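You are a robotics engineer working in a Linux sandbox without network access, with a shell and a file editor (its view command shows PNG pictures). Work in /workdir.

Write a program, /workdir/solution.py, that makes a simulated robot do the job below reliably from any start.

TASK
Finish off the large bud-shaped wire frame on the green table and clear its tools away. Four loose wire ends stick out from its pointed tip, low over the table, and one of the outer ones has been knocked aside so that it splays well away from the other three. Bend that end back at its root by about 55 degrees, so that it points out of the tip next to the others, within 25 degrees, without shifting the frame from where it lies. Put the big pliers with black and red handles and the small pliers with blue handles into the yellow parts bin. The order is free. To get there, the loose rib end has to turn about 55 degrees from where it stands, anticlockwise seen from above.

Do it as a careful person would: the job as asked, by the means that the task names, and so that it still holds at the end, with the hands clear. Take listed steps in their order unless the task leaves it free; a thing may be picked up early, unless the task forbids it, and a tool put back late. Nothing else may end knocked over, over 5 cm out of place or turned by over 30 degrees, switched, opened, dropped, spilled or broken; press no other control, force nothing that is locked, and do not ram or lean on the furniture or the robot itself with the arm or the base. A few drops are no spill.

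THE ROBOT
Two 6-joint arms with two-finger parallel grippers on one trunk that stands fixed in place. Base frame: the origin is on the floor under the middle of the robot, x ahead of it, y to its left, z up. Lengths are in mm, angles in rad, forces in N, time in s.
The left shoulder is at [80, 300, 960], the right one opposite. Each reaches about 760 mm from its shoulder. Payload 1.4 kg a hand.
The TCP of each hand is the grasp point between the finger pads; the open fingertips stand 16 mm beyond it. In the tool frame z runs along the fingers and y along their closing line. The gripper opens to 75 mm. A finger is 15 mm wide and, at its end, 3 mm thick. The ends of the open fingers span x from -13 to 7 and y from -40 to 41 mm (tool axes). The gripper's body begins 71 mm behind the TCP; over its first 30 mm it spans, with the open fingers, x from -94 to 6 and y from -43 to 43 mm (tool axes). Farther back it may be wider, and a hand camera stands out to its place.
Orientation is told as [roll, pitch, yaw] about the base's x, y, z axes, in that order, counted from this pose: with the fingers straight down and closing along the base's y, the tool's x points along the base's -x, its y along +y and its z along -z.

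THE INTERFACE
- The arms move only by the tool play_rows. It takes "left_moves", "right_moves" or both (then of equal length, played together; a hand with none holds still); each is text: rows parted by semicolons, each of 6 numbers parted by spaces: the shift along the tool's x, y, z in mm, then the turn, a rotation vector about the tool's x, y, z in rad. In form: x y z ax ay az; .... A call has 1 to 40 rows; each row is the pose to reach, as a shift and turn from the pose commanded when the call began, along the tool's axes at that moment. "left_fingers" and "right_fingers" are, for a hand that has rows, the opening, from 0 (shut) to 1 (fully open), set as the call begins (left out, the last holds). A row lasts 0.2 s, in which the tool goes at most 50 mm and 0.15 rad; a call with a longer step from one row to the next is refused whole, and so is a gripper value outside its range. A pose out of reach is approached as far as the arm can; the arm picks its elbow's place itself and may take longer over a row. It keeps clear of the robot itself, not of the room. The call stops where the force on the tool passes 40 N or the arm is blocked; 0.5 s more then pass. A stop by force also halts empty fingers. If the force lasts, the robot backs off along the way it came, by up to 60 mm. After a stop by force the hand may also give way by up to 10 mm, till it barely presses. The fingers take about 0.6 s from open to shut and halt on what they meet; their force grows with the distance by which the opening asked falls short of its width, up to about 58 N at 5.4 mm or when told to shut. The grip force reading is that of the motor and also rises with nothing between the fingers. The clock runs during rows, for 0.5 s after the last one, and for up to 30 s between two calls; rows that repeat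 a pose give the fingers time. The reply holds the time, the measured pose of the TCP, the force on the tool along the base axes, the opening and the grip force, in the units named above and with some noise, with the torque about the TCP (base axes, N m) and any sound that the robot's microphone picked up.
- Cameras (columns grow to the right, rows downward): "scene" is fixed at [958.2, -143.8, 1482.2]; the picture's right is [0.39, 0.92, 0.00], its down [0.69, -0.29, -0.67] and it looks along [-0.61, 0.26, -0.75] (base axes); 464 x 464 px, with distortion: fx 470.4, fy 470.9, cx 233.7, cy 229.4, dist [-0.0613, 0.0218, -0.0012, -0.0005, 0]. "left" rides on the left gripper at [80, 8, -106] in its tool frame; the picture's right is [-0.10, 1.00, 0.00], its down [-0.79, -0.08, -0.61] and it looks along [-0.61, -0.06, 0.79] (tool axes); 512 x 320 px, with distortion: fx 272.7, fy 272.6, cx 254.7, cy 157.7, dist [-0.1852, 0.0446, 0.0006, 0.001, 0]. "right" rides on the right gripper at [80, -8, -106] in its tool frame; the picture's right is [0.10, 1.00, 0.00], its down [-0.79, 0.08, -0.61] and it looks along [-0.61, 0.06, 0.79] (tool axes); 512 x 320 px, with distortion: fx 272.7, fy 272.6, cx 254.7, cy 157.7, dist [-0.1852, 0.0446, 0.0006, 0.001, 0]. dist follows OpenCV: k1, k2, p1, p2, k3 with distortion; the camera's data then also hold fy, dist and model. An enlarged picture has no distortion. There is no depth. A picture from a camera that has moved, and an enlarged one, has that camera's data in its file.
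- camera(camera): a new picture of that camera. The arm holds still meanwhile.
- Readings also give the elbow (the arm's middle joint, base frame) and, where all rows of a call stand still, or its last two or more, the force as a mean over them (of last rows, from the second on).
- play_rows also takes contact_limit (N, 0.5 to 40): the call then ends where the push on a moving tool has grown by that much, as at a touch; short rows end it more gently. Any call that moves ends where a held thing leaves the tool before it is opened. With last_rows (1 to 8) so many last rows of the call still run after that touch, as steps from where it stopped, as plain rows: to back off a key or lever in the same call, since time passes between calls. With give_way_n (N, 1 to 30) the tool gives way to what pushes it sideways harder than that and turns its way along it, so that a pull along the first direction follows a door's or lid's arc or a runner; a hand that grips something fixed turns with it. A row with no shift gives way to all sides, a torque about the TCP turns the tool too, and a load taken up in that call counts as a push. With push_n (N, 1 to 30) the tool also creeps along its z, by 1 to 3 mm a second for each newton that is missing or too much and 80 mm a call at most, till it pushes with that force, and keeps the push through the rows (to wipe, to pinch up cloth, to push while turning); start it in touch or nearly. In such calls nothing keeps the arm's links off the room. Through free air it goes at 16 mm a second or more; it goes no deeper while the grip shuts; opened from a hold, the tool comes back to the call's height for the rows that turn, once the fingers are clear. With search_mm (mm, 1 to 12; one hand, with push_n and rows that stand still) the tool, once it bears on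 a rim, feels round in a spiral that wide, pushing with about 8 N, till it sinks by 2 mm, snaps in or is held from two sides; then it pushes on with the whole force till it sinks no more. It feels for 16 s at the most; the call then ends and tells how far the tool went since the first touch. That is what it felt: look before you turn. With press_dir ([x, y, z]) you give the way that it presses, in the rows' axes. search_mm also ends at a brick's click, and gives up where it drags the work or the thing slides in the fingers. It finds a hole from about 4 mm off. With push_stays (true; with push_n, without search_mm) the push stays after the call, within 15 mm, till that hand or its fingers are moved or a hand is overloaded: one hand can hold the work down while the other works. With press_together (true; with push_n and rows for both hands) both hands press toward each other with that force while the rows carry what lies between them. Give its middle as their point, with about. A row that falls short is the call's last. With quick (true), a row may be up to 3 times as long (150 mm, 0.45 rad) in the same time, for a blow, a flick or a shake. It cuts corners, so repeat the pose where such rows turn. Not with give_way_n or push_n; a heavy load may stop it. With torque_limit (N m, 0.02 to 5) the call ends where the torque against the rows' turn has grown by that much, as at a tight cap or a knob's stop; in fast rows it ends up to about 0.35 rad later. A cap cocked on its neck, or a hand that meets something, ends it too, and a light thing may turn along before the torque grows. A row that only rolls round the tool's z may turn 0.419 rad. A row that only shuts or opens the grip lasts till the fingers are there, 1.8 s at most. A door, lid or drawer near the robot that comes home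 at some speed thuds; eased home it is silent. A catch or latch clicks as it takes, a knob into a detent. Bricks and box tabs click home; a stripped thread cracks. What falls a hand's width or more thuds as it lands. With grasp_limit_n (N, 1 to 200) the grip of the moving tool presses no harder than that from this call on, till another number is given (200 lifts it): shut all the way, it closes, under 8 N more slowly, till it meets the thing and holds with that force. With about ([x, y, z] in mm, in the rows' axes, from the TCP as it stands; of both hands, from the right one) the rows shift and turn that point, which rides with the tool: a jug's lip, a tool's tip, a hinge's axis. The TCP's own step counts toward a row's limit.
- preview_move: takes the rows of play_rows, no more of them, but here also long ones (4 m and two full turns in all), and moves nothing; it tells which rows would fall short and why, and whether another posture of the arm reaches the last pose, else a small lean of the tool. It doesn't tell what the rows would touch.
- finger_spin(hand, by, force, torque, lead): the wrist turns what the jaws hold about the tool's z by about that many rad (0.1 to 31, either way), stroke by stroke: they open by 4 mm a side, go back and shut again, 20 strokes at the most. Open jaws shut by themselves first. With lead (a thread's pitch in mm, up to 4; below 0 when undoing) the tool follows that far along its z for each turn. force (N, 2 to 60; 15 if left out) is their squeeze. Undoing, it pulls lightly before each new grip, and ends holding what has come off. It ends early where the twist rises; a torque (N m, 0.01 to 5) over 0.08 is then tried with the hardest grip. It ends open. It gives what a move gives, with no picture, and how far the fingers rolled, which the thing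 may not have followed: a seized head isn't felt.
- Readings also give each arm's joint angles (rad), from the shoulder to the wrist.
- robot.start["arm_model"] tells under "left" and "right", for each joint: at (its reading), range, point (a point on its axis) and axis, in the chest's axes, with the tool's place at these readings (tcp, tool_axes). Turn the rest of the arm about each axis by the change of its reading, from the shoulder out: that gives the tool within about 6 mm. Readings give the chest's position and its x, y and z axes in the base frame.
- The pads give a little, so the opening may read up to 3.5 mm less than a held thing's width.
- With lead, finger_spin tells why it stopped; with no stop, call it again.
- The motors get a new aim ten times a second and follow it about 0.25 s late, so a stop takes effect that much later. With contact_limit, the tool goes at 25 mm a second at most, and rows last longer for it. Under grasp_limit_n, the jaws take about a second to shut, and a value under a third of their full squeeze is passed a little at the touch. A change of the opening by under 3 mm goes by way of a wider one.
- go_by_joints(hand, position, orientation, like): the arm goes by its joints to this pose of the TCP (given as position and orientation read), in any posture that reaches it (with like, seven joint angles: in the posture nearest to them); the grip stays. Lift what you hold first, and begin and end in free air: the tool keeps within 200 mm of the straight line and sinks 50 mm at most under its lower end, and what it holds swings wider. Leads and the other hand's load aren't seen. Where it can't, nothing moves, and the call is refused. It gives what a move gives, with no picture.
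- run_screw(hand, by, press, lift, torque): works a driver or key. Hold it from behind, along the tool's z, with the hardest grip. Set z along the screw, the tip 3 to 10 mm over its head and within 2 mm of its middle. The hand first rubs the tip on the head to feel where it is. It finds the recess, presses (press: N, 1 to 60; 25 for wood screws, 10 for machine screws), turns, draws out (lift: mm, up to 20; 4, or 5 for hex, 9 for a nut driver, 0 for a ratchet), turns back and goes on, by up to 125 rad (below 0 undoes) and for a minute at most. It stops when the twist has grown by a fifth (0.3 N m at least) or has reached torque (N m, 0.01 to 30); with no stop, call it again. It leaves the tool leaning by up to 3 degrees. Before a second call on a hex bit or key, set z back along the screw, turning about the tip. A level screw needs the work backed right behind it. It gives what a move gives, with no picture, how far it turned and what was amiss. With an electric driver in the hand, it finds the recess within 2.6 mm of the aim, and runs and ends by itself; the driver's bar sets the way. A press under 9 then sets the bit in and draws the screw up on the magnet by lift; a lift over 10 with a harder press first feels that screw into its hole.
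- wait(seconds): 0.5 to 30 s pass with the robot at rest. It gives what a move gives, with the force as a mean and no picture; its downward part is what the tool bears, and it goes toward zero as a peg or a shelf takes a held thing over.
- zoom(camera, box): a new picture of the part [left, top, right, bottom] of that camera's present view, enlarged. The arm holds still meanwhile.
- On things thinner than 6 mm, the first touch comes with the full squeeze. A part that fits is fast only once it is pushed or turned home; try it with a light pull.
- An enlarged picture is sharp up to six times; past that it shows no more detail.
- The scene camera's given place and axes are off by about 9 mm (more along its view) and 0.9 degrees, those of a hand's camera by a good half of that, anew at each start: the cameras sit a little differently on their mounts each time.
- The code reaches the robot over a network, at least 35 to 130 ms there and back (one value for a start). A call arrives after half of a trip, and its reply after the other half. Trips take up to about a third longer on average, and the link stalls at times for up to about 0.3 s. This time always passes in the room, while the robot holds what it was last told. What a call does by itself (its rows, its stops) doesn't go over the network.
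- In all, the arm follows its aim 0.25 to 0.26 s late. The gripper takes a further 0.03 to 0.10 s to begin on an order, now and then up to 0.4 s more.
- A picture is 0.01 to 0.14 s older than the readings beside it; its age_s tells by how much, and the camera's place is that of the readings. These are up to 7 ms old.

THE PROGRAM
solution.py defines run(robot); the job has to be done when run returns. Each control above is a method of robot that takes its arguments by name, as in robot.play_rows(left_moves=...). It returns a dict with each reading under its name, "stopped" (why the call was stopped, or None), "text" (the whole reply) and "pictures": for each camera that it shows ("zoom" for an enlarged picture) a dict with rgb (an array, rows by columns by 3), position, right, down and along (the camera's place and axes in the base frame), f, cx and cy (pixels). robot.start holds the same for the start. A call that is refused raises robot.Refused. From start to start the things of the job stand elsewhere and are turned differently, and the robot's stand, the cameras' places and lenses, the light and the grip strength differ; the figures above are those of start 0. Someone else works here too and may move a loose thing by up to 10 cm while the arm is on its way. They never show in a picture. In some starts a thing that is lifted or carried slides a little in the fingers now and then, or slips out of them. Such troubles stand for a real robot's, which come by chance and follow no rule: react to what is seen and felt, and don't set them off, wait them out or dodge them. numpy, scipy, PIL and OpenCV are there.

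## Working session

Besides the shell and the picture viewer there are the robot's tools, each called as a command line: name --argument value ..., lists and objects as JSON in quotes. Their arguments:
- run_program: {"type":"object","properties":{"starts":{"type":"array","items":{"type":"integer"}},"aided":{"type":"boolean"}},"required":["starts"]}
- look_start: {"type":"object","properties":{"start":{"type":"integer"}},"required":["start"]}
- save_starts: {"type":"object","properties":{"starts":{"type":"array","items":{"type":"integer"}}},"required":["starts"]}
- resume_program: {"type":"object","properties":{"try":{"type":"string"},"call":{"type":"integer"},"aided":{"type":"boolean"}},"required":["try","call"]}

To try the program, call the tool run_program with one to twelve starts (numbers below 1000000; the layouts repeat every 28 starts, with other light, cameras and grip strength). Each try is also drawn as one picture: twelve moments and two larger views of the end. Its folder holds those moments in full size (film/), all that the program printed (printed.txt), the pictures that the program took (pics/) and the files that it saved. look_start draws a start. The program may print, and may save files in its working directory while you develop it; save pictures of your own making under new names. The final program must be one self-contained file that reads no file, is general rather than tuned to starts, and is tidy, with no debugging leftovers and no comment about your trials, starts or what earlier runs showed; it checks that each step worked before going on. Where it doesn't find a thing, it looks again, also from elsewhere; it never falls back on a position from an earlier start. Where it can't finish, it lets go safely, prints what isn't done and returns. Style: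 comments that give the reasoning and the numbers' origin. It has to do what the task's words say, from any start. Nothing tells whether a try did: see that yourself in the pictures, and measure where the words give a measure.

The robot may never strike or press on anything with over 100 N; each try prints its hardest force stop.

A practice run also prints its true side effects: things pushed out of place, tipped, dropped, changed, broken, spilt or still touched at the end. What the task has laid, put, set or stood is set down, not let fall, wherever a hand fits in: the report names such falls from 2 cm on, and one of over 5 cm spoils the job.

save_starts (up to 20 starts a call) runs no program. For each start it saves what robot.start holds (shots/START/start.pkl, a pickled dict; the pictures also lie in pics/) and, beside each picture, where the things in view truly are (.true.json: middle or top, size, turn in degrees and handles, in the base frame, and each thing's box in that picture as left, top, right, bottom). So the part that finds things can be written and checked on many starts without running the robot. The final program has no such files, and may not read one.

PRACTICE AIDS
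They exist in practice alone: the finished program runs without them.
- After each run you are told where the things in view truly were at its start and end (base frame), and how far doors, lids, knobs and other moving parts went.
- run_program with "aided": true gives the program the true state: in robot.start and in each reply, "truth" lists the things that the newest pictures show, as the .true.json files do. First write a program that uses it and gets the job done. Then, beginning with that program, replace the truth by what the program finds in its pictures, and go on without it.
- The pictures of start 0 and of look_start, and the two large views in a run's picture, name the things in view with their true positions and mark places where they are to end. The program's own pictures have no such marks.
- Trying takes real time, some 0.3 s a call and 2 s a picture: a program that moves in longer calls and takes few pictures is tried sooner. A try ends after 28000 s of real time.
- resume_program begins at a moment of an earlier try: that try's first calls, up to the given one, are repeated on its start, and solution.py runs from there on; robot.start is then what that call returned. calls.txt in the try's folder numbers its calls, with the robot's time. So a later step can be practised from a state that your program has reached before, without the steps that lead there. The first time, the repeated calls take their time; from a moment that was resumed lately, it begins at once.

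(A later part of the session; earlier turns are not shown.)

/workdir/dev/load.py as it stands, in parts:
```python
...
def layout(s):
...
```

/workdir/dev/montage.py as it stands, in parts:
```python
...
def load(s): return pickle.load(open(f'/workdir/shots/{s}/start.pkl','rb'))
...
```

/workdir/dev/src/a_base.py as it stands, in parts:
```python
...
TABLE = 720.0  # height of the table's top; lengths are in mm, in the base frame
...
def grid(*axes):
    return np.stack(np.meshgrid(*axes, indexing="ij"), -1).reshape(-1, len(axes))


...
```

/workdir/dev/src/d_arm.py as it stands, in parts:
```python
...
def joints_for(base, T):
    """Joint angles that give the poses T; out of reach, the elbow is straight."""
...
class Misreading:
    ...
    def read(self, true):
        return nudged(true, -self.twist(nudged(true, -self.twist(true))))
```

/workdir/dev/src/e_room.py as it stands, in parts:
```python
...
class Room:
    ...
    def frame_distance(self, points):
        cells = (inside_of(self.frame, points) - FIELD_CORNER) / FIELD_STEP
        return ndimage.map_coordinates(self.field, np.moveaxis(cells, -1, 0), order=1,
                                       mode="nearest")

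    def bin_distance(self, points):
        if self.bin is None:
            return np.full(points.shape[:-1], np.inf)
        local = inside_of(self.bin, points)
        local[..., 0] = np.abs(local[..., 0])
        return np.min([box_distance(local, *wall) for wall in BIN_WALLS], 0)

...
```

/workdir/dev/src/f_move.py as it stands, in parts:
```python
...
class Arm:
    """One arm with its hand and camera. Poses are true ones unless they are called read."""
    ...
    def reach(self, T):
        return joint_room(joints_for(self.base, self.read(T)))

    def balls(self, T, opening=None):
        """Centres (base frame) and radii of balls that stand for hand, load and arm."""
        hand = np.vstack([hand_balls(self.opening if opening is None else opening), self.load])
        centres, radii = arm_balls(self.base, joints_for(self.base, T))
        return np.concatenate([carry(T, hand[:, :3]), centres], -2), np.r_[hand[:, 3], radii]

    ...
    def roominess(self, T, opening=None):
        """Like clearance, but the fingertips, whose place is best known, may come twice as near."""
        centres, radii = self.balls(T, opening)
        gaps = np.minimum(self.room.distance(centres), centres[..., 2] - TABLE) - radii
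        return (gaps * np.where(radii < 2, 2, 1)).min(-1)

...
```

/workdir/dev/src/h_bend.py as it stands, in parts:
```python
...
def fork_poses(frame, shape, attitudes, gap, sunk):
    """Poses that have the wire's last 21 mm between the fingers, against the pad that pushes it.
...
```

View /workdir/viz/a.png

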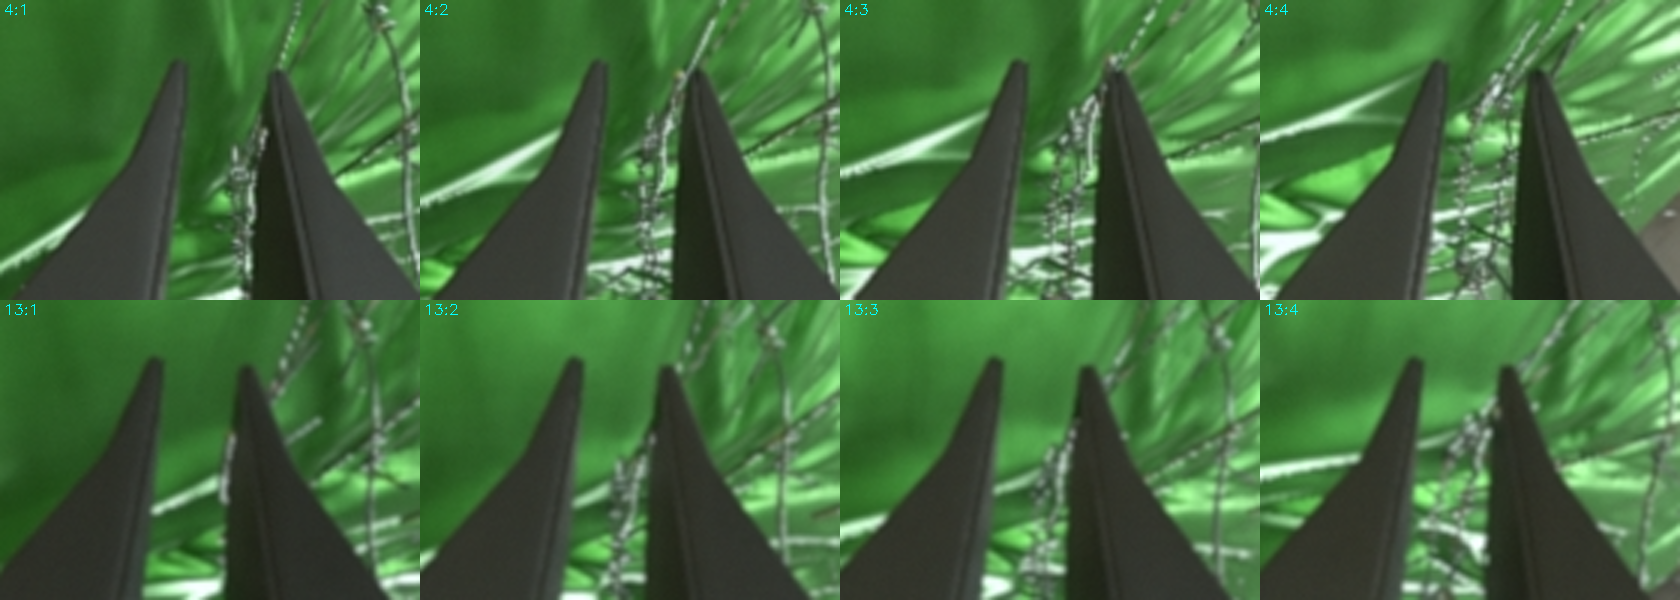

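```bash
cd /workdir && cat > dev/t_pt.py <<'EOF'
exec(open('/workdir/dev/load.py').read())
A=grid(np.radians(np.arange(-30,26,5)),np.radians(np.arange(-20,121,5)),np.radians([-40,-30,-20,-10,0,10,20,30,40]),[1,-1])
for s in map(int,sys.argv[1:]):
    room,T,C=layout(s)
    class R: start=pickle.load(open(f'/workdir/shots/{s}/start.pkl','rb'))
    arm=Arm(R,'right',room); out=[]
    for a in (-2,10,20,30):
        P=fork_poses(room.frame,np.radians([a,0,0]),A,13,0)[0]; ok=arm.reach(P)>0.03
        r=np.full(len(A),-99.); r[ok]=arm.roominess(P[ok],20); k=r.argmax()
        c,rad=arm.balls(P[k],20); w=np.array([room.frame_distance(c)-rad,room.bin_distance(c)-rad,c[:,2]-TABLE-rad])
        out.append('%d:%s%s'%(r[k],np.r_[np.degrees(A[k,:3]),A[k,3]].round().astype(int).tolist(),'' if a>0 else str(w.min(1).round())+str(w.argmin(1))+str(joints_for(arm.base,P[k]).round(1))))
    print(s,*out)
EOF
python3 dev/t_pt.py 13 4 0 1 3 11 17 15 26 6 24 9 20
```

```text
13 11:[25, 40, -40, 1][ 7. 12. 38.][  7 151 149][ 0.2  0.9  1.8 -0.2  0.9  0.1] 25:[25, 45, -40, 1] 33:[25, 40, -20, 1] 35:[20, 35, -10, 1]
4 11:[25, 40, -40, 1][ 7. 12. 38.][  7 151 149][ 0.2  1.1  1.2 -0.   0.9  0.2] 25:[25, 45, -40, 1] 33:[25, 40, -20, 1] 35:[20, 35, -10, 1]
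0 11:[25, 40, -40, 1][ 7. 12. 38.][  7 151 149][0.1 1.2 1.  0.2 0.9 0.1] 25:[15, 35, -40, 1] 28:[20, 35, -20, 1] 34:[10, 30, -10, 1]
1 18:[25, 30, -20, 1][ 9. 19. 43.][  7 151  40][0.2 1.3 0.9 0.1 0.6 0.4] 32:[25, 30, -20, 1] 35:[15, 25, -10, 1] 36:[25, 20, 10, 1]
3 11:[25, 40, -40, 1][ 7. 12. 38.][  7 151 149][ 0.   1.3  0.9  0.3  1.  -0. ] 22:[10, 30, -40, 1] 29:[-30, 20, -40, -1] 30:[-25, 30, -30, -1]
11 10:[-10, 5, -40, 1][ 8. 12. 10.][ 34 151 149][ 0.4  1.2  1.2 -0.3  0.6  0. ] 19:[-5, 20, -40, 1] 23:[5, 25, -20, 1] 23:[-5, 25, -10, 1]
17 11:[25, 40, -40, 1][ 7. 12. 38.][  7 151 149][0.1 1.4 0.7 0.4 1.  0. ] 19:[-5, 20, -40, 1] 23:[5, 25, -20, 1] 27:[0, 25, -10, 1]
15 10:[-10, 5, -40, 1][ 8. 11. 10.][ 34 151 149][ 0.2  1.2  1.2 -0.3  0.7 -0.1] 17:[-15, 10, -30, 1] 22:[-5, 20, -20, 1] 21:[-15, 20, -10, 1]
26 10:[-10, 5, -40, 1][ 8. 12. 10.][ 34 151 149][ 0.2  1.2  1.2 -0.3  0.7 -0.1] 18:[-5, 15, -30, 1] 23:[5, 25, -20, 1] 21:[-15, 20, -10, 1]
6 10:[-10, 5, -40, 1][ 8. 12. 10.][ 34 151 149][ 0.2  1.2  1.1 -0.2  0.7 -0.1] 18:[-5, 15, -30, 1] 20:[-15, 15, -20, 1] 21:[-15, 20, -10, 1]
24 10:[-10, 5, -40, 1][ 8. 12. 10.][ 34 151 149][ 0.1  1.2  1.1 -0.2  0.8 -0.1] 18:[-5, 15, -30, 1] 21:[-30, 10, -30, 1] 21:[-15, 20, -10, 1]
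9 4:[25, 40, -40, 1][ 7.  5. 38.][  7 149 149][ 0.4  1.3  0.9 -0.   0.7  0.4] 13:[15, 30, -20, 1] 17:[15, 35, 0, 1] 14:[25, 30, 10, 1]
20 1:[25, 50, 0, 1][ 2.  5. 44.][108 149  40][0.2 1.2 0.9 0.7 0.5 0.4] 9:[25, 50, 0, 1] 9:[25, 40, 20, 1] 23:[-30, 25, -40, -1]
```

```bash
cd /workdir; ls; ls dev dev/src; wc -l dev/src/*.py; cat dev/build.sh
```

```text
__pycache__
dev
pics
runs
shots
solution.py
start0
viz
dev:
P1.npy
P2.npy
P3.npy
P4.npy
P5.npy
Pall.npy
build.sh
cands.pkl
e1.py
e2.py
e3.py
errfit.py
handshape.py
lib0.py
lines.pkl
load.py
mont.py
montage.py
reach.py
rec1.py
rec10.py
rec11.py
rec12.py
rec2.py
rec3.py
rec4.py
rec5.py
rec6.py
rec7.py
rec8.py
rec9.py
src
t.py
t_bend.py
t_bend2.py
t_bend3.py
t_bend4.py
t_bend5.py
t_bin.py
t_f.py
t_f2.py
t_fr.py
t_fr2.py
t_fr3.py
t_fr4.py
t_kin.py
t_lay.py
t_log.py
t_plan.py
t_pt.py
t_scene.py
tab.py
tab2.py
tab3.py
tips1.py
v1.py
votes.npz
wm.py
x1.py
x2.py
x3.py
x4.py
xlib.py

dev/src:
a_base.py
b_model.py
c_frame.py
d_arm.py
e_room.py
f_move.py
g_see.py
h_bend.py
  137 dev/src/a_base.py
   63 dev/src/b_model.py
  118 dev/src/c_frame.py
  139 dev/src/d_arm.py
   62 dev/src/e_room.py
  164 dev/src/f_move.py
  165 dev/src/g_see.py
   71 dev/src/h_bend.py
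  919 total
#!/bin/bash
cd /workdir/dev; cat src/*.py $1 > ../solution.py; python3 -m py_compile ../solution.py && wc -l ../solution.py
```

```bash
cd /workdir/dev/src; cat a_base.py; cat c_frame.py; head -c 1500 b_model.py
```

```text
import cv2
import numpy as np
from scipy import ndimage
from scipy.linalg import block_diag
from scipy.optimize import least_squares, minimize
from scipy.spatial import ConvexHull, cKDTree
from scipy.spatial.transform import Rotation

TABLE = 720.0  # height of the table's top; lengths are in mm, in the base frame
X, Y, Z = np.eye(3)


class Trouble(Exception):
    """A step that could not be done."""


# ---------------------------------------------------------------- geometry

def rot(vector):
    return Rotation.from_rotvec(vector).as_matrix()


def rotvec(matrix):
    return Rotation.from_matrix(matrix).as_rotvec()


def turn(axis, angle):
    return rot(np.multiply.outer(angle, axis))


def unit(v):
    return v / np.linalg.norm(v, axis=-1, keepdims=True)


def dot(a, b):
    return (a * b).sum(-1)


def pose(place, axes=np.eye(3)):
    """4 x 4 poses from places and axes; either may be an array of many."""
    place, axes = np.asarray(place, float), np.asarray(axes, float)
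    T = np.zeros(np.broadcast_shapes(place.shape[:-1], axes.shape[:-2]) + (4, 4))
    T[..., :3, :3], T[..., :3, 3], T[..., 3, 3] = axes, place, 1
    return T


def lying(x, y, yaw, z=TABLE):
    return pose(np.stack(np.broadcast_arrays(x, y, z), -1), turn(Z, yaw))


def heading(T):
    return np.arctan2(T[..., 1, 0], T[..., 0, 0])


def carry(T, points):
    """Points given in the axes of T, in the base frame."""
    return points @ np.swapaxes(T[..., :3, :3], -1, -2) + T[..., None, :3, 3]


def nudged(T, twist):
    """T turned about its own origin by twist[:3] and shifted by twist[3:] (base axes)."""
    return pose(T[..., :3, 3] + twist[..., 3:], rot(twist[..., :3]) @ T[..., :3, :3])


def twist_between(A, B):
    """The twist that nudges A onto B."""
    spin = rotvec(B[..., :3, :3] @ np.swapaxes(A[..., :3, :3], -1, -2))
    return np.concatenate([spin, B[..., :3, 3] - A[..., :3, 3]], -1)


def along_line(corners, step):
    """Evenly spaced points on a polyline."""
    corners = np.asarray(corners, float)
    length = np.r_[0, np.cumsum(np.linalg.norm(np.diff(corners, axis=0), axis=1))]
    at = np.linspace(0, length[-1], int(np.ceil(length[-1] / step)) + 1)
    return np.stack([np.interp(at, length, column) for column in corners.T], 1)


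def grid(*axes):
    return np.stack(np.meshgrid(*axes, indexing="ij"), -1).reshape(-1, len(axes))


# ---------------------------------------------------------------- pictures

class View:
    """A picture as a pinhole camera; pose has the axes right, down and along."""

    def __init__(self, picture):
        self.rgb, self.f = picture["rgb"], picture["f"]
        self.centre = np.array([picture["cx"], picture["cy"]])
        axes = np.array([picture[k] for k in ("right", "down", "along")], float).T
        self.pose = pose(picture["position"], rot(rotvec(axes)))
        self.valid = np.ones(self.rgb.shape[:2], bool)
        if "dist" in picture:
            self.straighten(picture)

    def straighten(self, picture):
        """Take the lens' distortion out. Half as many pixels again keep thin wires sharp,
        and a canvas a fifth wider keeps the edges, which move outwards."""
        def matrix(fx, fy):
            return np.array([[fx, 0, self.centre[0]], [0, fy, self.centre[1]], [0, 0, 1]])
        lens = matrix(self.f, picture["fy"])
        size = (np.array(self.rgb.shape[1::-1]) * 1.8).astype(int)
        self.f, self.centre = 1.5 * self.f, size / 2
        maps = cv2.initUndistortRectifyMap(lens, np.asarray(picture["dist"], float), None,
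                                           matrix(self.f, self.f), size, cv2.CV_32FC1)
        self.valid = cv2.remap(self.valid.astype(np.uint8), *maps, cv2.INTER_NEAREST) > 0
        self.rgb = cv2.remap(self.rgb, *maps, cv2.INTER_CUBIC, borderMode=cv2.BORDER_REPLICATE)

    def project(self, points, camera=None):
        """Pixels and depths of points, for the view's own pose or a trial one."""
        camera = self.pose if camera is None else camera
        local = (points - camera[:3, 3]) @ camera[:3, :3]
        depth = local[..., 2]
        return local[..., :2] * (self.f / np.maximum(depth, 1))[..., None] + self.centre, depth

    def rays(self, pixels):
        """Directions through pixels, in the camera's axes, with a depth of 1."""
        flat = (np.asarray(pixels, float) - self.centre) / self.f
        return np.concatenate([flat, np.ones(flat.shape[:-1] + (1,))], -1)

    def on_plane(self, pixels, z):
        rays = self.rays(pixels) @ self.pose[:3, :3].T
        return self.pose[:3, 3] + rays * (z - self.pose[2, 3]) / np.minimum(rays[..., 2:], -1e-3)


def sample(image, pixels):
    """Values of an image at pixels, 0 outside it."""
    return ndimage.map_coordinates(image, np.moveaxis(pixels, -1, 0)[::-1], np.float32, order=1)


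def disc(size):
    return cv2.getStructuringElement(cv2.MORPH_ELLIPSE, (size, size))


def blur(image, sigma):
    return cv2.GaussianBlur(image.astype(np.float32), (0, 0), sigma)


def wire_points(lines, step=2.5):
    """Points along wires, and the wires' directions there."""
    points = [along_line(line, step) for line in lines]
    return np.vstack(points), np.vstack([unit(np.gradient(p, axis=0)) for p in points])


NEAT_ENDS = [[(7, -166, 39), (6, -188, 38), (1, -225, 34), (1, -263, 30)],
             [(19, -163, 44), (22, -187, 48), (33, -230, 54), (39, -272, 60)],
             [(34, -162, 40), (42, -178, 42), (54, -211, 41), (68, -241, 39)]]
ROOT = np.array([-6.0, -155.0, 36.0])
SPLAYED_END = np.array([ROOT, (-21, -158, 43), (-46, -170, 56), (-72, -176, 68)])
HINGE, DROOP = unit(np.array([[0.45, -0.11, 0.89], [-0.3, 0.92, 0.27]]))
RIB_LINES = [[[float(n) for n in corner.split(",")] for corner in line.split()]
             for line in RIBS.split(";")]
WIRE, WIRE_WAY = wire_points(RIB_LINES + NEAT_ENDS)


def end_corners(shapes):
    """The splayed end in the frame's axes. A shape is its turn about the root, its droop at
    the first kink and its curl at the second."""
    shapes = np.asarray(shapes, float)
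    corners = np.tile(SPLAYED_END, shapes.shape[:-1] + (1, 1))
    for k, axis in (2, HINGE), (1, DROOP), (0, HINGE):
        spin = np.swapaxes(turn(axis, shapes[..., k]), -1, -2)
        corners[..., k:, :] = SPLAYED_END[k] + (corners[..., k:, :] - SPLAYED_END[k]) @ spin
    return corners


class Wires:
    """The thin grey lines that a view shows against the green cloth."""

    def __init__(self, view, distance):
        self.view = view
        width = max(2.0, 2.0 * view.f / distance)  # the wire is about 2 mm thick
        image = blur(view.rgb, max(0.6, width / 4))
        around = disc(int(2 * width + 2) | 1)
        red, blue = ((image[..., k] + 4) / (image[..., 1] + 4) for k in (0, 2))
        # A wire is greyer than the cloth beside it. So is a highlight on a crease, but that
        # only adds white light, whereas a wire also takes green light away.
        grey = (red + blue) / 2
        cloth = cv2.morphologyEx(grey, cv2.MORPH_OPEN, around)
        greyer = (grey - cloth) / np.maximum(1 - cloth, 0.15)
        light = (image / 255) ** 2.2
        green = np.maximum(light[..., 1] - (light[..., 0] + light[..., 2]) / 2, 0)
        filled = cv2.morphologyEx(green, cv2.MORPH_CLOSE, around)
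        hiding = (filled - green) / (filled + 0.002) * np.clip((0.97 - light[..., 1]) / 0.2, 0, 1)
        self.on_cloth = view.valid & (blur(image[..., 1] - image[..., 0], 3) > 12)
        for share in (red, blue):
            self.on_cloth &= cv2.morphologyEx(share, cv2.MORPH_OPEN, around) < 0.88
        self.strength = np.clip(np.minimum(greyer, hiding), 0, 1) * self.on_cloth
        self.trace(max(1.2, width / 3))

    def trace(self, sigma):
        """For every pixel, the nearest point on a wire's middle line and the normal there."""
        level = np.sqrt(self.strength).astype(np.float32)
        smooth, xx, yy, xy = (ndimage.gaussian_filter(level, sigma, order=order)
                              for order in ((0, 0), (0, 2), (2, 0), (1, 1)))
        sharpness = (np.hypot((xx - yy) / 2, xy) - (xx + yy) / 2) * sigma ** 2
        angle = np.arctan2(-2 * xy, yy - xx) / 2
        normal = np.dstack([np.cos(angle), np.sin(angle)])
        pixel = np.dstack(np.indices(level.shape, np.float32)[::-1])
        ahead, behind = (cv2.remap(smooth, pixel + s * normal, None, cv2.INTER_LINEAR)
                         for s in (1, -1))
        crest = (sharpness > 0.04) & (smooth >= ahead) & (smooth >= behind)
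        offset = np.clip((ahead - behind) / (2 * (2 * smooth - ahead - behind) + 1e-6), -0.5, 0.5)
        self.gap, nearest = ndimage.distance_transform_edt(~crest, return_indices=True)
        self.crest = (pixel + offset[..., None] * normal)[tuple(nearest)]
        self.normal = normal[tuple(nearest)]

    def contrast(self, sigma):
        """Positive on wires, and zero on average, so that a thicket scores nothing."""
        level = np.clip(2.5 * self.strength, 0, 1)
        return blur(level, sigma) - blur(level, 3 * sigma + 2)

    def match(self, points, ways, camera, slack):
        """Pair model points with seen wires. A seen wire and the camera span a plane; returns
        which points lie over the cloth, how well each fits (0 to 1, for a slack in mm), the
        planes' normals and the points' distances from them."""
        pixels, depth = self.view.project(points, camera)
        rounded = np.round(pixels).astype(int)
        inside = np.clip(rounded, 0, np.array(self.gap.shape[::-1]) - 1)
        at = inside[:, 1], inside[:, 0]
        seen = (inside == rounded).all(1) & self.on_cloth[at] & (depth > 30)
        across = self.normal[at]
        level = dot(across, self.view.rays(self.crest[at])[:, :2])
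        normal = unit(np.c_[across, -level]) @ camera[:3, :3].T
        miss = dot(points - camera[:3, 3], normal)
        apart = np.maximum(np.abs(miss), (self.gap[at] - 0.7) * depth / self.view.f)
        fit = seen * np.exp(-(apart / slack) ** 2 / 2 - (dot(normal, ways) / 0.15) ** 2 / 2)
        return seen, fit, normal, miss

    def align(self, points, ways, camera):
        """Move the camera till the model lies on the seen wires (iterated closest points).
        Returns the share that fits, the camera, and the information on the camera's twist."""
        # Ten points along a wire count as one measurement, as their errors go together.
        damping = np.diag([0.05 ** -2] * 3 + [12.0 ** -2] * 3)
        for slack in [4] * 4 + [2.5] * 5 + [1.5] * 4 + [1] * 4:
            seen, fit, normal, miss = self.match(points, ways, camera, slack)
            lever = np.c_[np.cross(points - camera[:3, 3], normal), normal]
            information = lever.T @ (lever * fit[:, None]) / 10
            camera = nudged(camera, np.linalg.solve(information + damping,
                                                    lever.T @ (fit * miss) / 10))
        return fit.sum() / (seen.sum() + 100), camera, information

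    def slide(self, points, camera, reach, contrast):
        """The camera, panned by up to reach (rad) to where the points meet most wire."""
        span = int(reach * self.view.f)
        padded = np.pad(contrast, 2 * span)
        pixels = np.round(self.view.project(points, camera)[0]).astype(int) + span
        total = np.zeros((2 * span + 1, 2 * span + 1), np.float32)
        for u, v in pixels[((pixels >= 0) & (pixels + 2 * span < padded.shape[::-1])).all(1)]:
            total += padded[v:v + 2 * span + 1, u:u + 2 * span + 1]
        shift = np.array(np.unravel_index(total.argmax(), total.shape)[::-1]) - span
        middle = np.median(pixels, 0) - span
        pan = np.cross(*unit(self.view.rays([middle + shift, middle])))
        return nudged(camera, np.r_[camera[:3, :3] @ pan, 0, 0, 0])
RIBS = """
-206,6,185 -197,-30,162 -187,-44,150 -178,-60,141 -173,-69,131 -168,-74,124 -163,-78,118
-153,-86,111 -136,-97,102 -119,-104,93 -64,-127,57; -67,-99,31 -81,-89,33 -106,-65,37 -131,-42,43
-153,-18,51 -183,17,65 -191,31,72 -198,62,83 -201,72,90 -205,88,106; -13,-138,26 -57,-117,40
-105,-86,55 -126,-70,62 -159,-39,74 -167,-29,80 -181,-13,92 -193,3,101 -198,19,109 -206,54,129;
-184,23,68 -172,43,50 -158,62,34 -148,73,25 -131,87,13 -115,95,3; -106,121,6 -121,120,14
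-150,121,37 -161,120,48 -169,116,56 -181,105,66 -190,90,74 -200,58,94 -206,40,116; -10,-131,20
-34,-103,19 -64,-72,14 -92,-37,13 -118,-6,17 -126,5,20 -148,43,25 -157,63,30 -161,73,33 -170,98,48
-172,118,60; -156,84,207 -129,84,208 -100,86,212 -62,84,211 -31,84,214 -15,81,212 4,77,212
29,74,216 49,73,215 66,70,213 101,70,209 124,65,206 143,62,202; -174,-105,181 -172,-108,179
-164,-113,170 -147,-121,151 -126,-134,128 -110,-142,114 -96,-144,103 -40,-151,64 -13,-154,42;
53,180,0 53,139,2 52,105,1; -190,119,96 -181,121,101 -161,127,121 -144,132,133 -134,135,139
-122,138,143; -126,143,137 -149,137,118 -162,134,105 -175,130,88; -92,149,140 -80,150,139
-60,150,141 -48,146,143 -19,141,153 1,136,158 22,131,157 44,129,159 58,130,158 82,130,154
96,129,153 102,128,153 130,122,150 169,110,148; -126,116,173 -108,115,176 -82,117,183 -68,116,184
-40,111,183 -14,112,186 -2,112,185 26,110,179 56,112,178 78,111,175 99,109,173 121,108,172
153,101,166; -53,121,176 -60,112,185 -72,95,197 -78,80,214 -83,65,225 -94,40,239; -17,-185,1
```

```bash
cd /workdir/dev/src; cat d_arm.py e_room.py f_move.py
```

```text
# ---------------------------------------------------------------- the arms' build

# Read off robot.start["arm_model"]: a turning base, three joints in the arm's upright plane,
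# a joint that leans the hand out of that plane, and a roll.
UPPER_ARM, FOREARM, WRIST_LINK, SHOULDER_OUT, ELBOW_CRANK = 264.0, 252.3, 73.9, 20.0, 0.240
HUB = np.array([-43.7, 0.0, -166.5])  # where the last two axes meet, in the tool's axes
LOWEST = np.array([-2.58, -1.53, 0.45, -1.53, -1.53, -2.05])  # the elbow stays short of straight
HIGHEST = np.array([3.01, 2.05, 3.05, 1.53, 1.53, 2.05])
OPEN = 75.0


def joints_for(base, T):
    """Joint angles that give the poses T; out of reach, the elbow is straight."""
    R = T[..., :3, :3]
    hub = T[..., :3, 3] + R @ HUB - base
    swing = np.arctan2(hub[..., 1], hub[..., 0])
    local = turn(Z, -swing) @ R
    pitch = np.arctan2(local[..., 0, 2], local[..., 2, 2]) % (2 * np.pi)
    local = turn(Y, -pitch) @ local
    lean = np.arcsin(np.clip(local[..., 1, 2], -1, 1))
    roll = np.arctan2(-local[..., 0, 1], local[..., 0, 0])
    out = np.hypot(hub[..., 0], hub[..., 1]) - SHOULDER_OUT - WRIST_LINK * np.sin(pitch)
    up = hub[..., 2] - WRIST_LINK * np.cos(pitch)
    fold = np.arccos(np.clip((out ** 2 + up ** 2 - UPPER_ARM ** 2 - FOREARM ** 2)
                             / (2 * UPPER_ARM * FOREARM), -1, 1))
    shoulder = np.arctan2(out, up) - np.arctan2(FOREARM * np.sin(fold),
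                                                UPPER_ARM + FOREARM * np.cos(fold))
    elbow = fold + ELBOW_CRANK
    return np.stack([swing, shoulder, elbow, pitch - shoulder - elbow, lean, roll], -1)


def chain(base, q):
    """For joint angles: the tool's pose, a point on each joint's axis, and the axes."""
    swing, shoulder, elbow, wrist, lean, roll = np.moveaxis(q, -1, 0)
    plane = turn(Z, swing)
    out, side = plane[..., 0], plane[..., 1]
    points = [base + 0 * out, base + SHOULDER_OUT * out]
    for length, slope in ((UPPER_ARM, shoulder), (FOREARM, shoulder + elbow - ELBOW_CRANK),
                          (WRIST_LINK, shoulder + elbow + wrist)):
        link = plane @ turn(Y, slope)
        points.append(points[-1] + length * link[..., 2])
    R = link @ turn(X, -lean) @ turn(Z, roll)
    axes = [plane[..., 2], side, side, side, link[..., 0], R[..., 2]]
    return pose(points[-1] - R @ HUB, R), np.stack(points + points[-1:], -2), np.stack(axes, -2)


def joint_room(q):
    """How far the tightest joint is from its limit."""
    return np.minimum(q - LOWEST, HIGHEST - q).min(-1)


def finger_points(opening, side):
    """One finger's outline in the tool's axes: a flat pad that tapers from the root (x -92 to 6,
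    24 mm thick, at z -45) to the tip, as measured in pictures of the hand."""
    edges = [[(6, 2, 16), (6, 2, -45)], [(-12, 2, 16), (-50, 2, -25), (-92, 2, -45)],
             [(-3, 3, 16), (-8, 12, -15), (-12, 24, -45)], [(6, 24, -50), (-92, 24, -50)],
             [(-25, 14, -25), (-60, 18, -42)]]
    points = np.vstack([along_line(edge, 11) for edge in edges])
    return (points + [0, opening / 2, 0]) * [1, side, 1]


def hand_balls(opening):
    """The hand as balls (x, y, z, radius): fingers, gripper body, motors and camera."""
    fingers = np.vstack([finger_points(opening, side) for side in (1, -1)])
    body = grid(np.linspace(-84, -4, 6), np.linspace(-33, 33, 5), [-68, -82])
    parts = [(fingers, 1), (body, 11), ([(-44, 0, -105), (-44, 0, -130)], 33),
             (along_line([(-10, 0, -120), (70, 0, -120)], 15), 10),
             (grid([88], [-16, 0, 16], [-116]), 17)]
    return np.vstack([np.c_[points, np.full(len(points), radius)] for points, radius in parts])


def arm_balls(base, q):
    """The wrist's motors and the two long links as balls, in the base frame."""
    _, points, axes = chain(base, q)
    shoulder, elbow, wrist, hub = (points[..., k, :] for k in (1, 2, 3, 4))
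    balls = [(hub - s * axes[..., 4, :], 36) for s in (0, 25)]
    balls += [(wrist + s * axes[..., 3, :], 38) for s in (-15, 15)] + [((hub + wrist) / 2, 42)]
    balls += [(wrist + s * (elbow - wrist), 45) for s in (0.2, 0.4, 0.6, 0.8, 1)]
    balls += [((shoulder + elbow) / 2, 50)]
    return np.stack([centre for centre, _ in balls], -2), np.array([r for _, r in balls])


class Misreading:
    """How a hand's true pose differs from the read one, learnt from views of the frame.

    Most of it acts as fixed offsets of the six joints (about 0.035 rad, for the 2 to 6 degrees
    that the hand is off by), of the arm's base (12 mm, as the scene camera placed the frame) and
    of the camera on its mount. The rest changes smoothly with posture. Both are one Gaussian
    process, whose value is the twist from the read pose to the true one."""

    SPREAD = np.array([0.035] * 6 + [12, 12, 5] + [0.008] * 3 + [1.5] * 3)
    REST = np.array([0.007] * 3 + [2.5] * 3)

    def __init__(self, base):
        self.base = base
        self.poses, self.twists, self.noises = np.zeros((0, 4, 4)), np.zeros(0), []

    def levers(self, T):
        _, points, axes = chain(self.base, joints_for(self.base, T))
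        J = np.zeros((len(T), 15, 6))
        J[:, :6] = np.concatenate([axes, np.cross(axes, T[:, None, :3, 3] - points)], -1)
        J[:, 6:9, 3:] = np.eye(3)
        J[:, 9:12, :3] = J[:, 12:, 3:] = np.swapaxes(T[:, :3, :3], 1, 2)
        return (np.swapaxes(J, 1, 2) * self.SPREAD).reshape(-1, 15)

    def covariance(self, A, B):
        apart = (A[:, None, :3] - B[None, :, :3]) / [1, 1, 1, 150]
        alike = np.exp(-(apart ** 2).sum((2, 3)) / 2)
        return self.levers(A) @ self.levers(B).T + np.kron(alike, np.diag(self.REST ** 2))

    def learn(self, read, true, noise):
        self.poses = np.r_[self.poses, read[None]]
        self.twists = np.r_[self.twists, twist_between(read, true)]
        self.noises.append(noise)
        self.inverse = np.linalg.inv(self.covariance(self.poses, self.poses)
                                     + block_diag(*self.noises))

    def twist(self, T):
        if not self.noises:
            return np.zeros(T.shape[:-2] + (6,))
        weights = self.inverse @ self.twists
        twists = self.covariance(T.reshape(-1, 4, 4), self.poses) @ weights
        return twists.reshape(T.shape[:-2] + (6,))

    def doubt(self, T):
        """The standard deviations of the twist at one pose."""
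        left = self.covariance(T[None], T[None])
        if self.noises:
            shared = self.covariance(T[None], self.poses)
            left = left - shared @ self.inverse @ shared.T
        return np.sqrt(np.diag(left))

    def true(self, read):
        return nudged(read, self.twist(read))

    def read(self, true):
        return nudged(true, -self.twist(nudged(true, -self.twist(true))))


# ---------------------------------------------------------------- what is in the way

FIELD_CORNER, FIELD_STEP = np.array([-300.0, -354.0, 0.0]), 6.0
BIN_HALF = np.array([75.0, 117.5])
BIN_HEIGHT, BIN_FRONT, BIN_FLOOR = 125.0, 72.0, TABLE + 4
BIN_WALLS = [((71.5, 0, 0), (3.5, 117.5, BIN_HEIGHT)), ((0, 114, 0), (75, 3.5, BIN_HEIGHT)),
             ((0, -114, 0), (75, 3.5, BIN_FRONT))]


def box_distance(points, middle, half):
    beyond = np.abs(points - middle) - half
    return np.linalg.norm(np.maximum(beyond, 0), axis=-1) + np.minimum(beyond.max(-1), 0)


def inside_of(T, points):
    """Points of the base frame in the axes of T."""
    return (points - T[:3, 3]) @ T[:3, :3]


def frame_field():
    """Distances from the frame's hull and its three neat ends, on a grid 80 mm wider than it."""
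    faces = ConvexHull(np.vstack(RIB_LINES)).equations.astype(np.float32)
    ends = cKDTree(wire_points(NEAT_ENDS)[0])
    layers = []
    for x in range(101):
        points = FIELD_CORNER + FIELD_STEP * grid([x], range(106), range(65))
        hull = (points.astype(np.float32) @ faces[:, :3].T + faces[:, 3]).max(1)
        layers.append(np.minimum(hull, ends.query(points)[0] - 1).reshape(106, 65))
    return np.array(layers, np.float32)


class Room:
    """The things on the table, as far as they have been found."""

    def __init__(self):
        self.frame = self.bin = self.end = None
        self.posts = []
        self.field = frame_field()

    def frame_distance(self, points):
        cells = (inside_of(self.frame, points) - FIELD_CORNER) / FIELD_STEP
        return ndimage.map_coordinates(self.field, np.moveaxis(cells, -1, 0), order=1,
                                       mode="nearest")

    def bin_distance(self, points):
        if self.bin is None:
            return np.full(points.shape[:-1], np.inf)
        local = inside_of(self.bin, points)
        local[..., 0] = np.abs(local[..., 0])
        return np.min([box_distance(local, *wall) for wall in BIN_WALLS], 0)

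    def distance(self, points):
        """Distance from all that stands on the table."""
        distance = np.minimum(self.frame_distance(points), self.bin_distance(points))
        if self.end is not None:
            wire = cKDTree(carry(self.frame, along_line(end_corners(self.end), 3)))
            distance = np.minimum(distance, wire.query(points, distance_upper_bound=150)[0] - 1)
        for middle, half in self.posts:
            distance = np.minimum(distance, box_distance(points, middle, half))
        return distance


# ---------------------------------------------------------------- moving an arm

def blend(base, A, B, step):
    """Poses after A up to B: the TCP goes straight, and the tool turns as evenly moving joints
    would turn it, which keeps the wrist within its range."""
    a, b = joints_for(base, A), joints_for(base, B)
    shift = B[:3, 3] - A[:3, 3]
    count = int(max(np.linalg.norm(shift), 250 * np.linalg.norm(b - a)) / step) + 1
    share = np.arange(1, count + 1)[:, None] / count
    return pose(A[:3, 3] + share * shift, chain(base, a + share * (b - a))[0][:, :3, :3])


class Arm:
    """One arm with its hand and camera. Poses are true ones unless they are called read."""

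    def __init__(self, robot, name, room):
        self.robot, self.name, self.room = robot, name, room
        self.side = 1 if name == "left" else -1
        self.base = np.array([60, 300 * self.side, 0]) + np.array(robot.start["chest position"])
        self.misreading = Misreading(self.base)
        self.reply = robot.start
        self.opening = OPEN
        self.load = np.zeros((0, 4))
        self.fingers = np.eye(4)  # the fingers' true place, in the tool axes that the camera has
        self.sense = np.zeros(6)
        self.dice = np.random.default_rng(0)

    def reading(self, name):
        return np.array(self.reply[f"{self.name}_{name}"], float)

    @property
    def read_pose(self):
        axes = Rotation.from_euler("xyz", self.reading("orientation")).as_matrix()
        return pose(self.reading("position"), axes * [-1, 1, -1])

    @property
    def pose(self):
        return self.true(self.read_pose)

    def true(self, read):
        return self.misreading.true(read) @ self.fingers

    def read(self, true):
        return self.misreading.read(true @ np.linalg.inv(self.fingers))

    def reach(self, T):
        return joint_room(joints_for(self.base, self.read(T)))

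    def balls(self, T, opening=None):
        """Centres (base frame) and radii of balls that stand for hand, load and arm."""
        hand = np.vstack([hand_balls(self.opening if opening is None else opening), self.load])
        centres, radii = arm_balls(self.base, joints_for(self.base, T))
        return np.concatenate([carry(T, hand[:, :3]), centres], -2), np.r_[hand[:, 3], radii]

    def clearance(self, T, opening=None):
        centres, radii = self.balls(T, opening)
        return (np.minimum(self.room.distance(centres), centres[..., 2] - TABLE) - radii).min(-1)

    def roominess(self, T, opening=None):
        """Like clearance, but the fingertips, whose place is best known, may come twice as near."""
        centres, radii = self.balls(T, opening)
        gaps = np.minimum(self.room.distance(centres), centres[..., 2] - TABLE) - radii
        return (gaps * np.where(radii < 2, 2, 1)).min(-1)

    def with_friction(self, read_poses):
        """A joint trails its command by a fixed angle, so one that turns back stands still for
        twice that. Returns the poses with that much added, and each joint's last direction.
        Measured in free air: 3 to 4 mrad, and 25 mrad for each metre of reach at the shoulder."""
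        q = joints_for(self.base, np.r_[self.read_pose[None], read_poses])
        senses = [self.sense]
        for step in np.diff(q, axis=0):
            senses.append(np.clip(senses[-1] + step / 0.0015, -1, 1))
        trail = np.tile([0.003, 0, 0.004, 0.003, 0.003, 0.003], (len(read_poses), 1))
        trail[:, 1] = 0.025e-3 * np.linalg.norm((read_poses[:, :3, 3] - self.base)[:, :2], axis=1)
        return chain(self.base, q[1:] + trail * (senses[1:] - self.sense))[0], senses[-1]

    def play(self, read_poses, **options):
        """Go through read poses; returns why the arm stopped early, if it did."""
        origin = self.read_pose
        read_poses, self.sense = self.with_friction(read_poses)
        if "opening" in options:
            self.opening = options.pop("opening")
            options[f"{self.name}_fingers"] = self.opening / OPEN
        # In 20 rows the tool turns by less than a half turn, so rotation vectors stay smooth.
        for first in range(0, len(read_poses), 20):
            rows = np.linalg.inv(origin) @ read_poses[first:first + 20]
            text = "; ".join(" ".join(f"{n:.4f}" for n in row)
                             for row in np.c_[rows[:, :3, 3], rotvec(rows[:, :3, :3])])
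            self.reply = self.robot.play_rows(**{f"{self.name}_moves": text}, **options)
            if self.reply["stopped"]:
                return self.reply["stopped"]
            origin = origin @ rows[-1]
        return None

    def glide(self, *goals, step=20.0, **options):
        """Straight through the goals, with no regard to the room, and a last row at rest."""
        stops = np.r_[self.read_pose[None], self.read(np.array(goals))]
        rows = np.vstack([blend(self.base, a, b, step) for a, b in zip(stops, stops[1:])])
        return self.play(np.r_[rows, rows[-1:]], **options)

    def edge_to(self, goal, step=6.0, **options):
        """A short, exact move. Turning the shoulder back a little is a matter of luck (10 mm of
        dead band), so then the elbow and the wrist do its part, at the price of a slight tilt."""
        now, read = joints_for(self.base, self.read_pose), self.read(goal)
        q = joints_for(self.base, read)
        back = q[1] - now[1]
        if back * self.sense[1] < 0:
            _, points, axes = chain(self.base, q)
            effect = np.c_[np.cross(axes, read[:3, 3] - points), 40 * axes][1:4].T
            shares = np.linalg.lstsq(effect[:, 1:], effect[:, 0] * back, rcond=None)[0]
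            if np.linalg.norm(effect @ np.r_[-back, shares]) < 2:
                q[1:4] += np.r_[-back, shares]
        rows = chain(self.base, np.linspace(now, q, len(blend(self.base, self.read_pose, read, step)) + 1))[0]
        return self.play(np.r_[rows[1:], rows[-1:]], **options)

    def settle(self, goal, within=1.5):
        """Repeat the remaining step till the TCP is there."""
        for _ in range(4):
            if np.linalg.norm((self.pose - goal)[:3, 3]) < within or self.edge_to(goal):
                return

    def grip(self, opening, **options):
        return self.play(np.array([self.read_pose] * 3), opening=opening, **options)

    def way_to(self, goal, margin):
        """The shortest of many ways, by up to two stops, that keeps the margin; close to its
        ends it need only be as clear as they are."""
        start = self.pose
        ends = np.array([start, goal])
        clear_ends = self.clearance(ends)
        ways = [[]]
        q = joints_for(self.base, ends)
        for count in [1] * 150 + [2] * 150:
            share = np.sort(self.dice.uniform(0, 1, (count, 1)), 0)
            axes = chain(self.base, q[0] + share * (q[1] - q[0]))[0][:, :3, :3]
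            place = start[:3, 3] + share * (goal - start)[:3, 3]
            offset = self.dice.normal([-20, 0, 70], [45, 45, 50], (count, 3))
            ways.append(list(pose(place + offset, axes)))
        ways.sort(key=lambda way: np.linalg.norm(
            np.diff([T[:3, 3] for T in [start, *way, goal]], axis=0), axis=1).sum())
        best, best_spare = None, -margin / 2
        for way in ways:
            stops = self.read(np.array([start, *way, goal]))
            read = np.vstack([blend(self.base, a, b, 15) for a, b in zip(stops, stops[1:])])
            if joint_room(joints_for(self.base, read)).min() < 0:
                continue
            true = self.true(read)
            gone = np.linalg.norm(true[:, None, :3, 3] - ends[:, :3, 3], axis=-1)
            spare = (self.clearance(true) - np.minimum(
                margin, (0.8 * clear_ends - 2 + 0.2 * gone).min(1))).min()
            if spare > best_spare:
                best, best_spare = way, spare
            if spare >= 0:
                break
        if best is None:
            raise Trouble(f"the {self.name} arm finds no free way")
        return [*best, goal]

    def go(self, goal, margin=30.0, **options):
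        stopped = self.glide(*self.way_to(goal, margin), **options)
        if stopped:
            raise Trouble(f"the {self.name} arm was stopped on its way: {stopped}")
```

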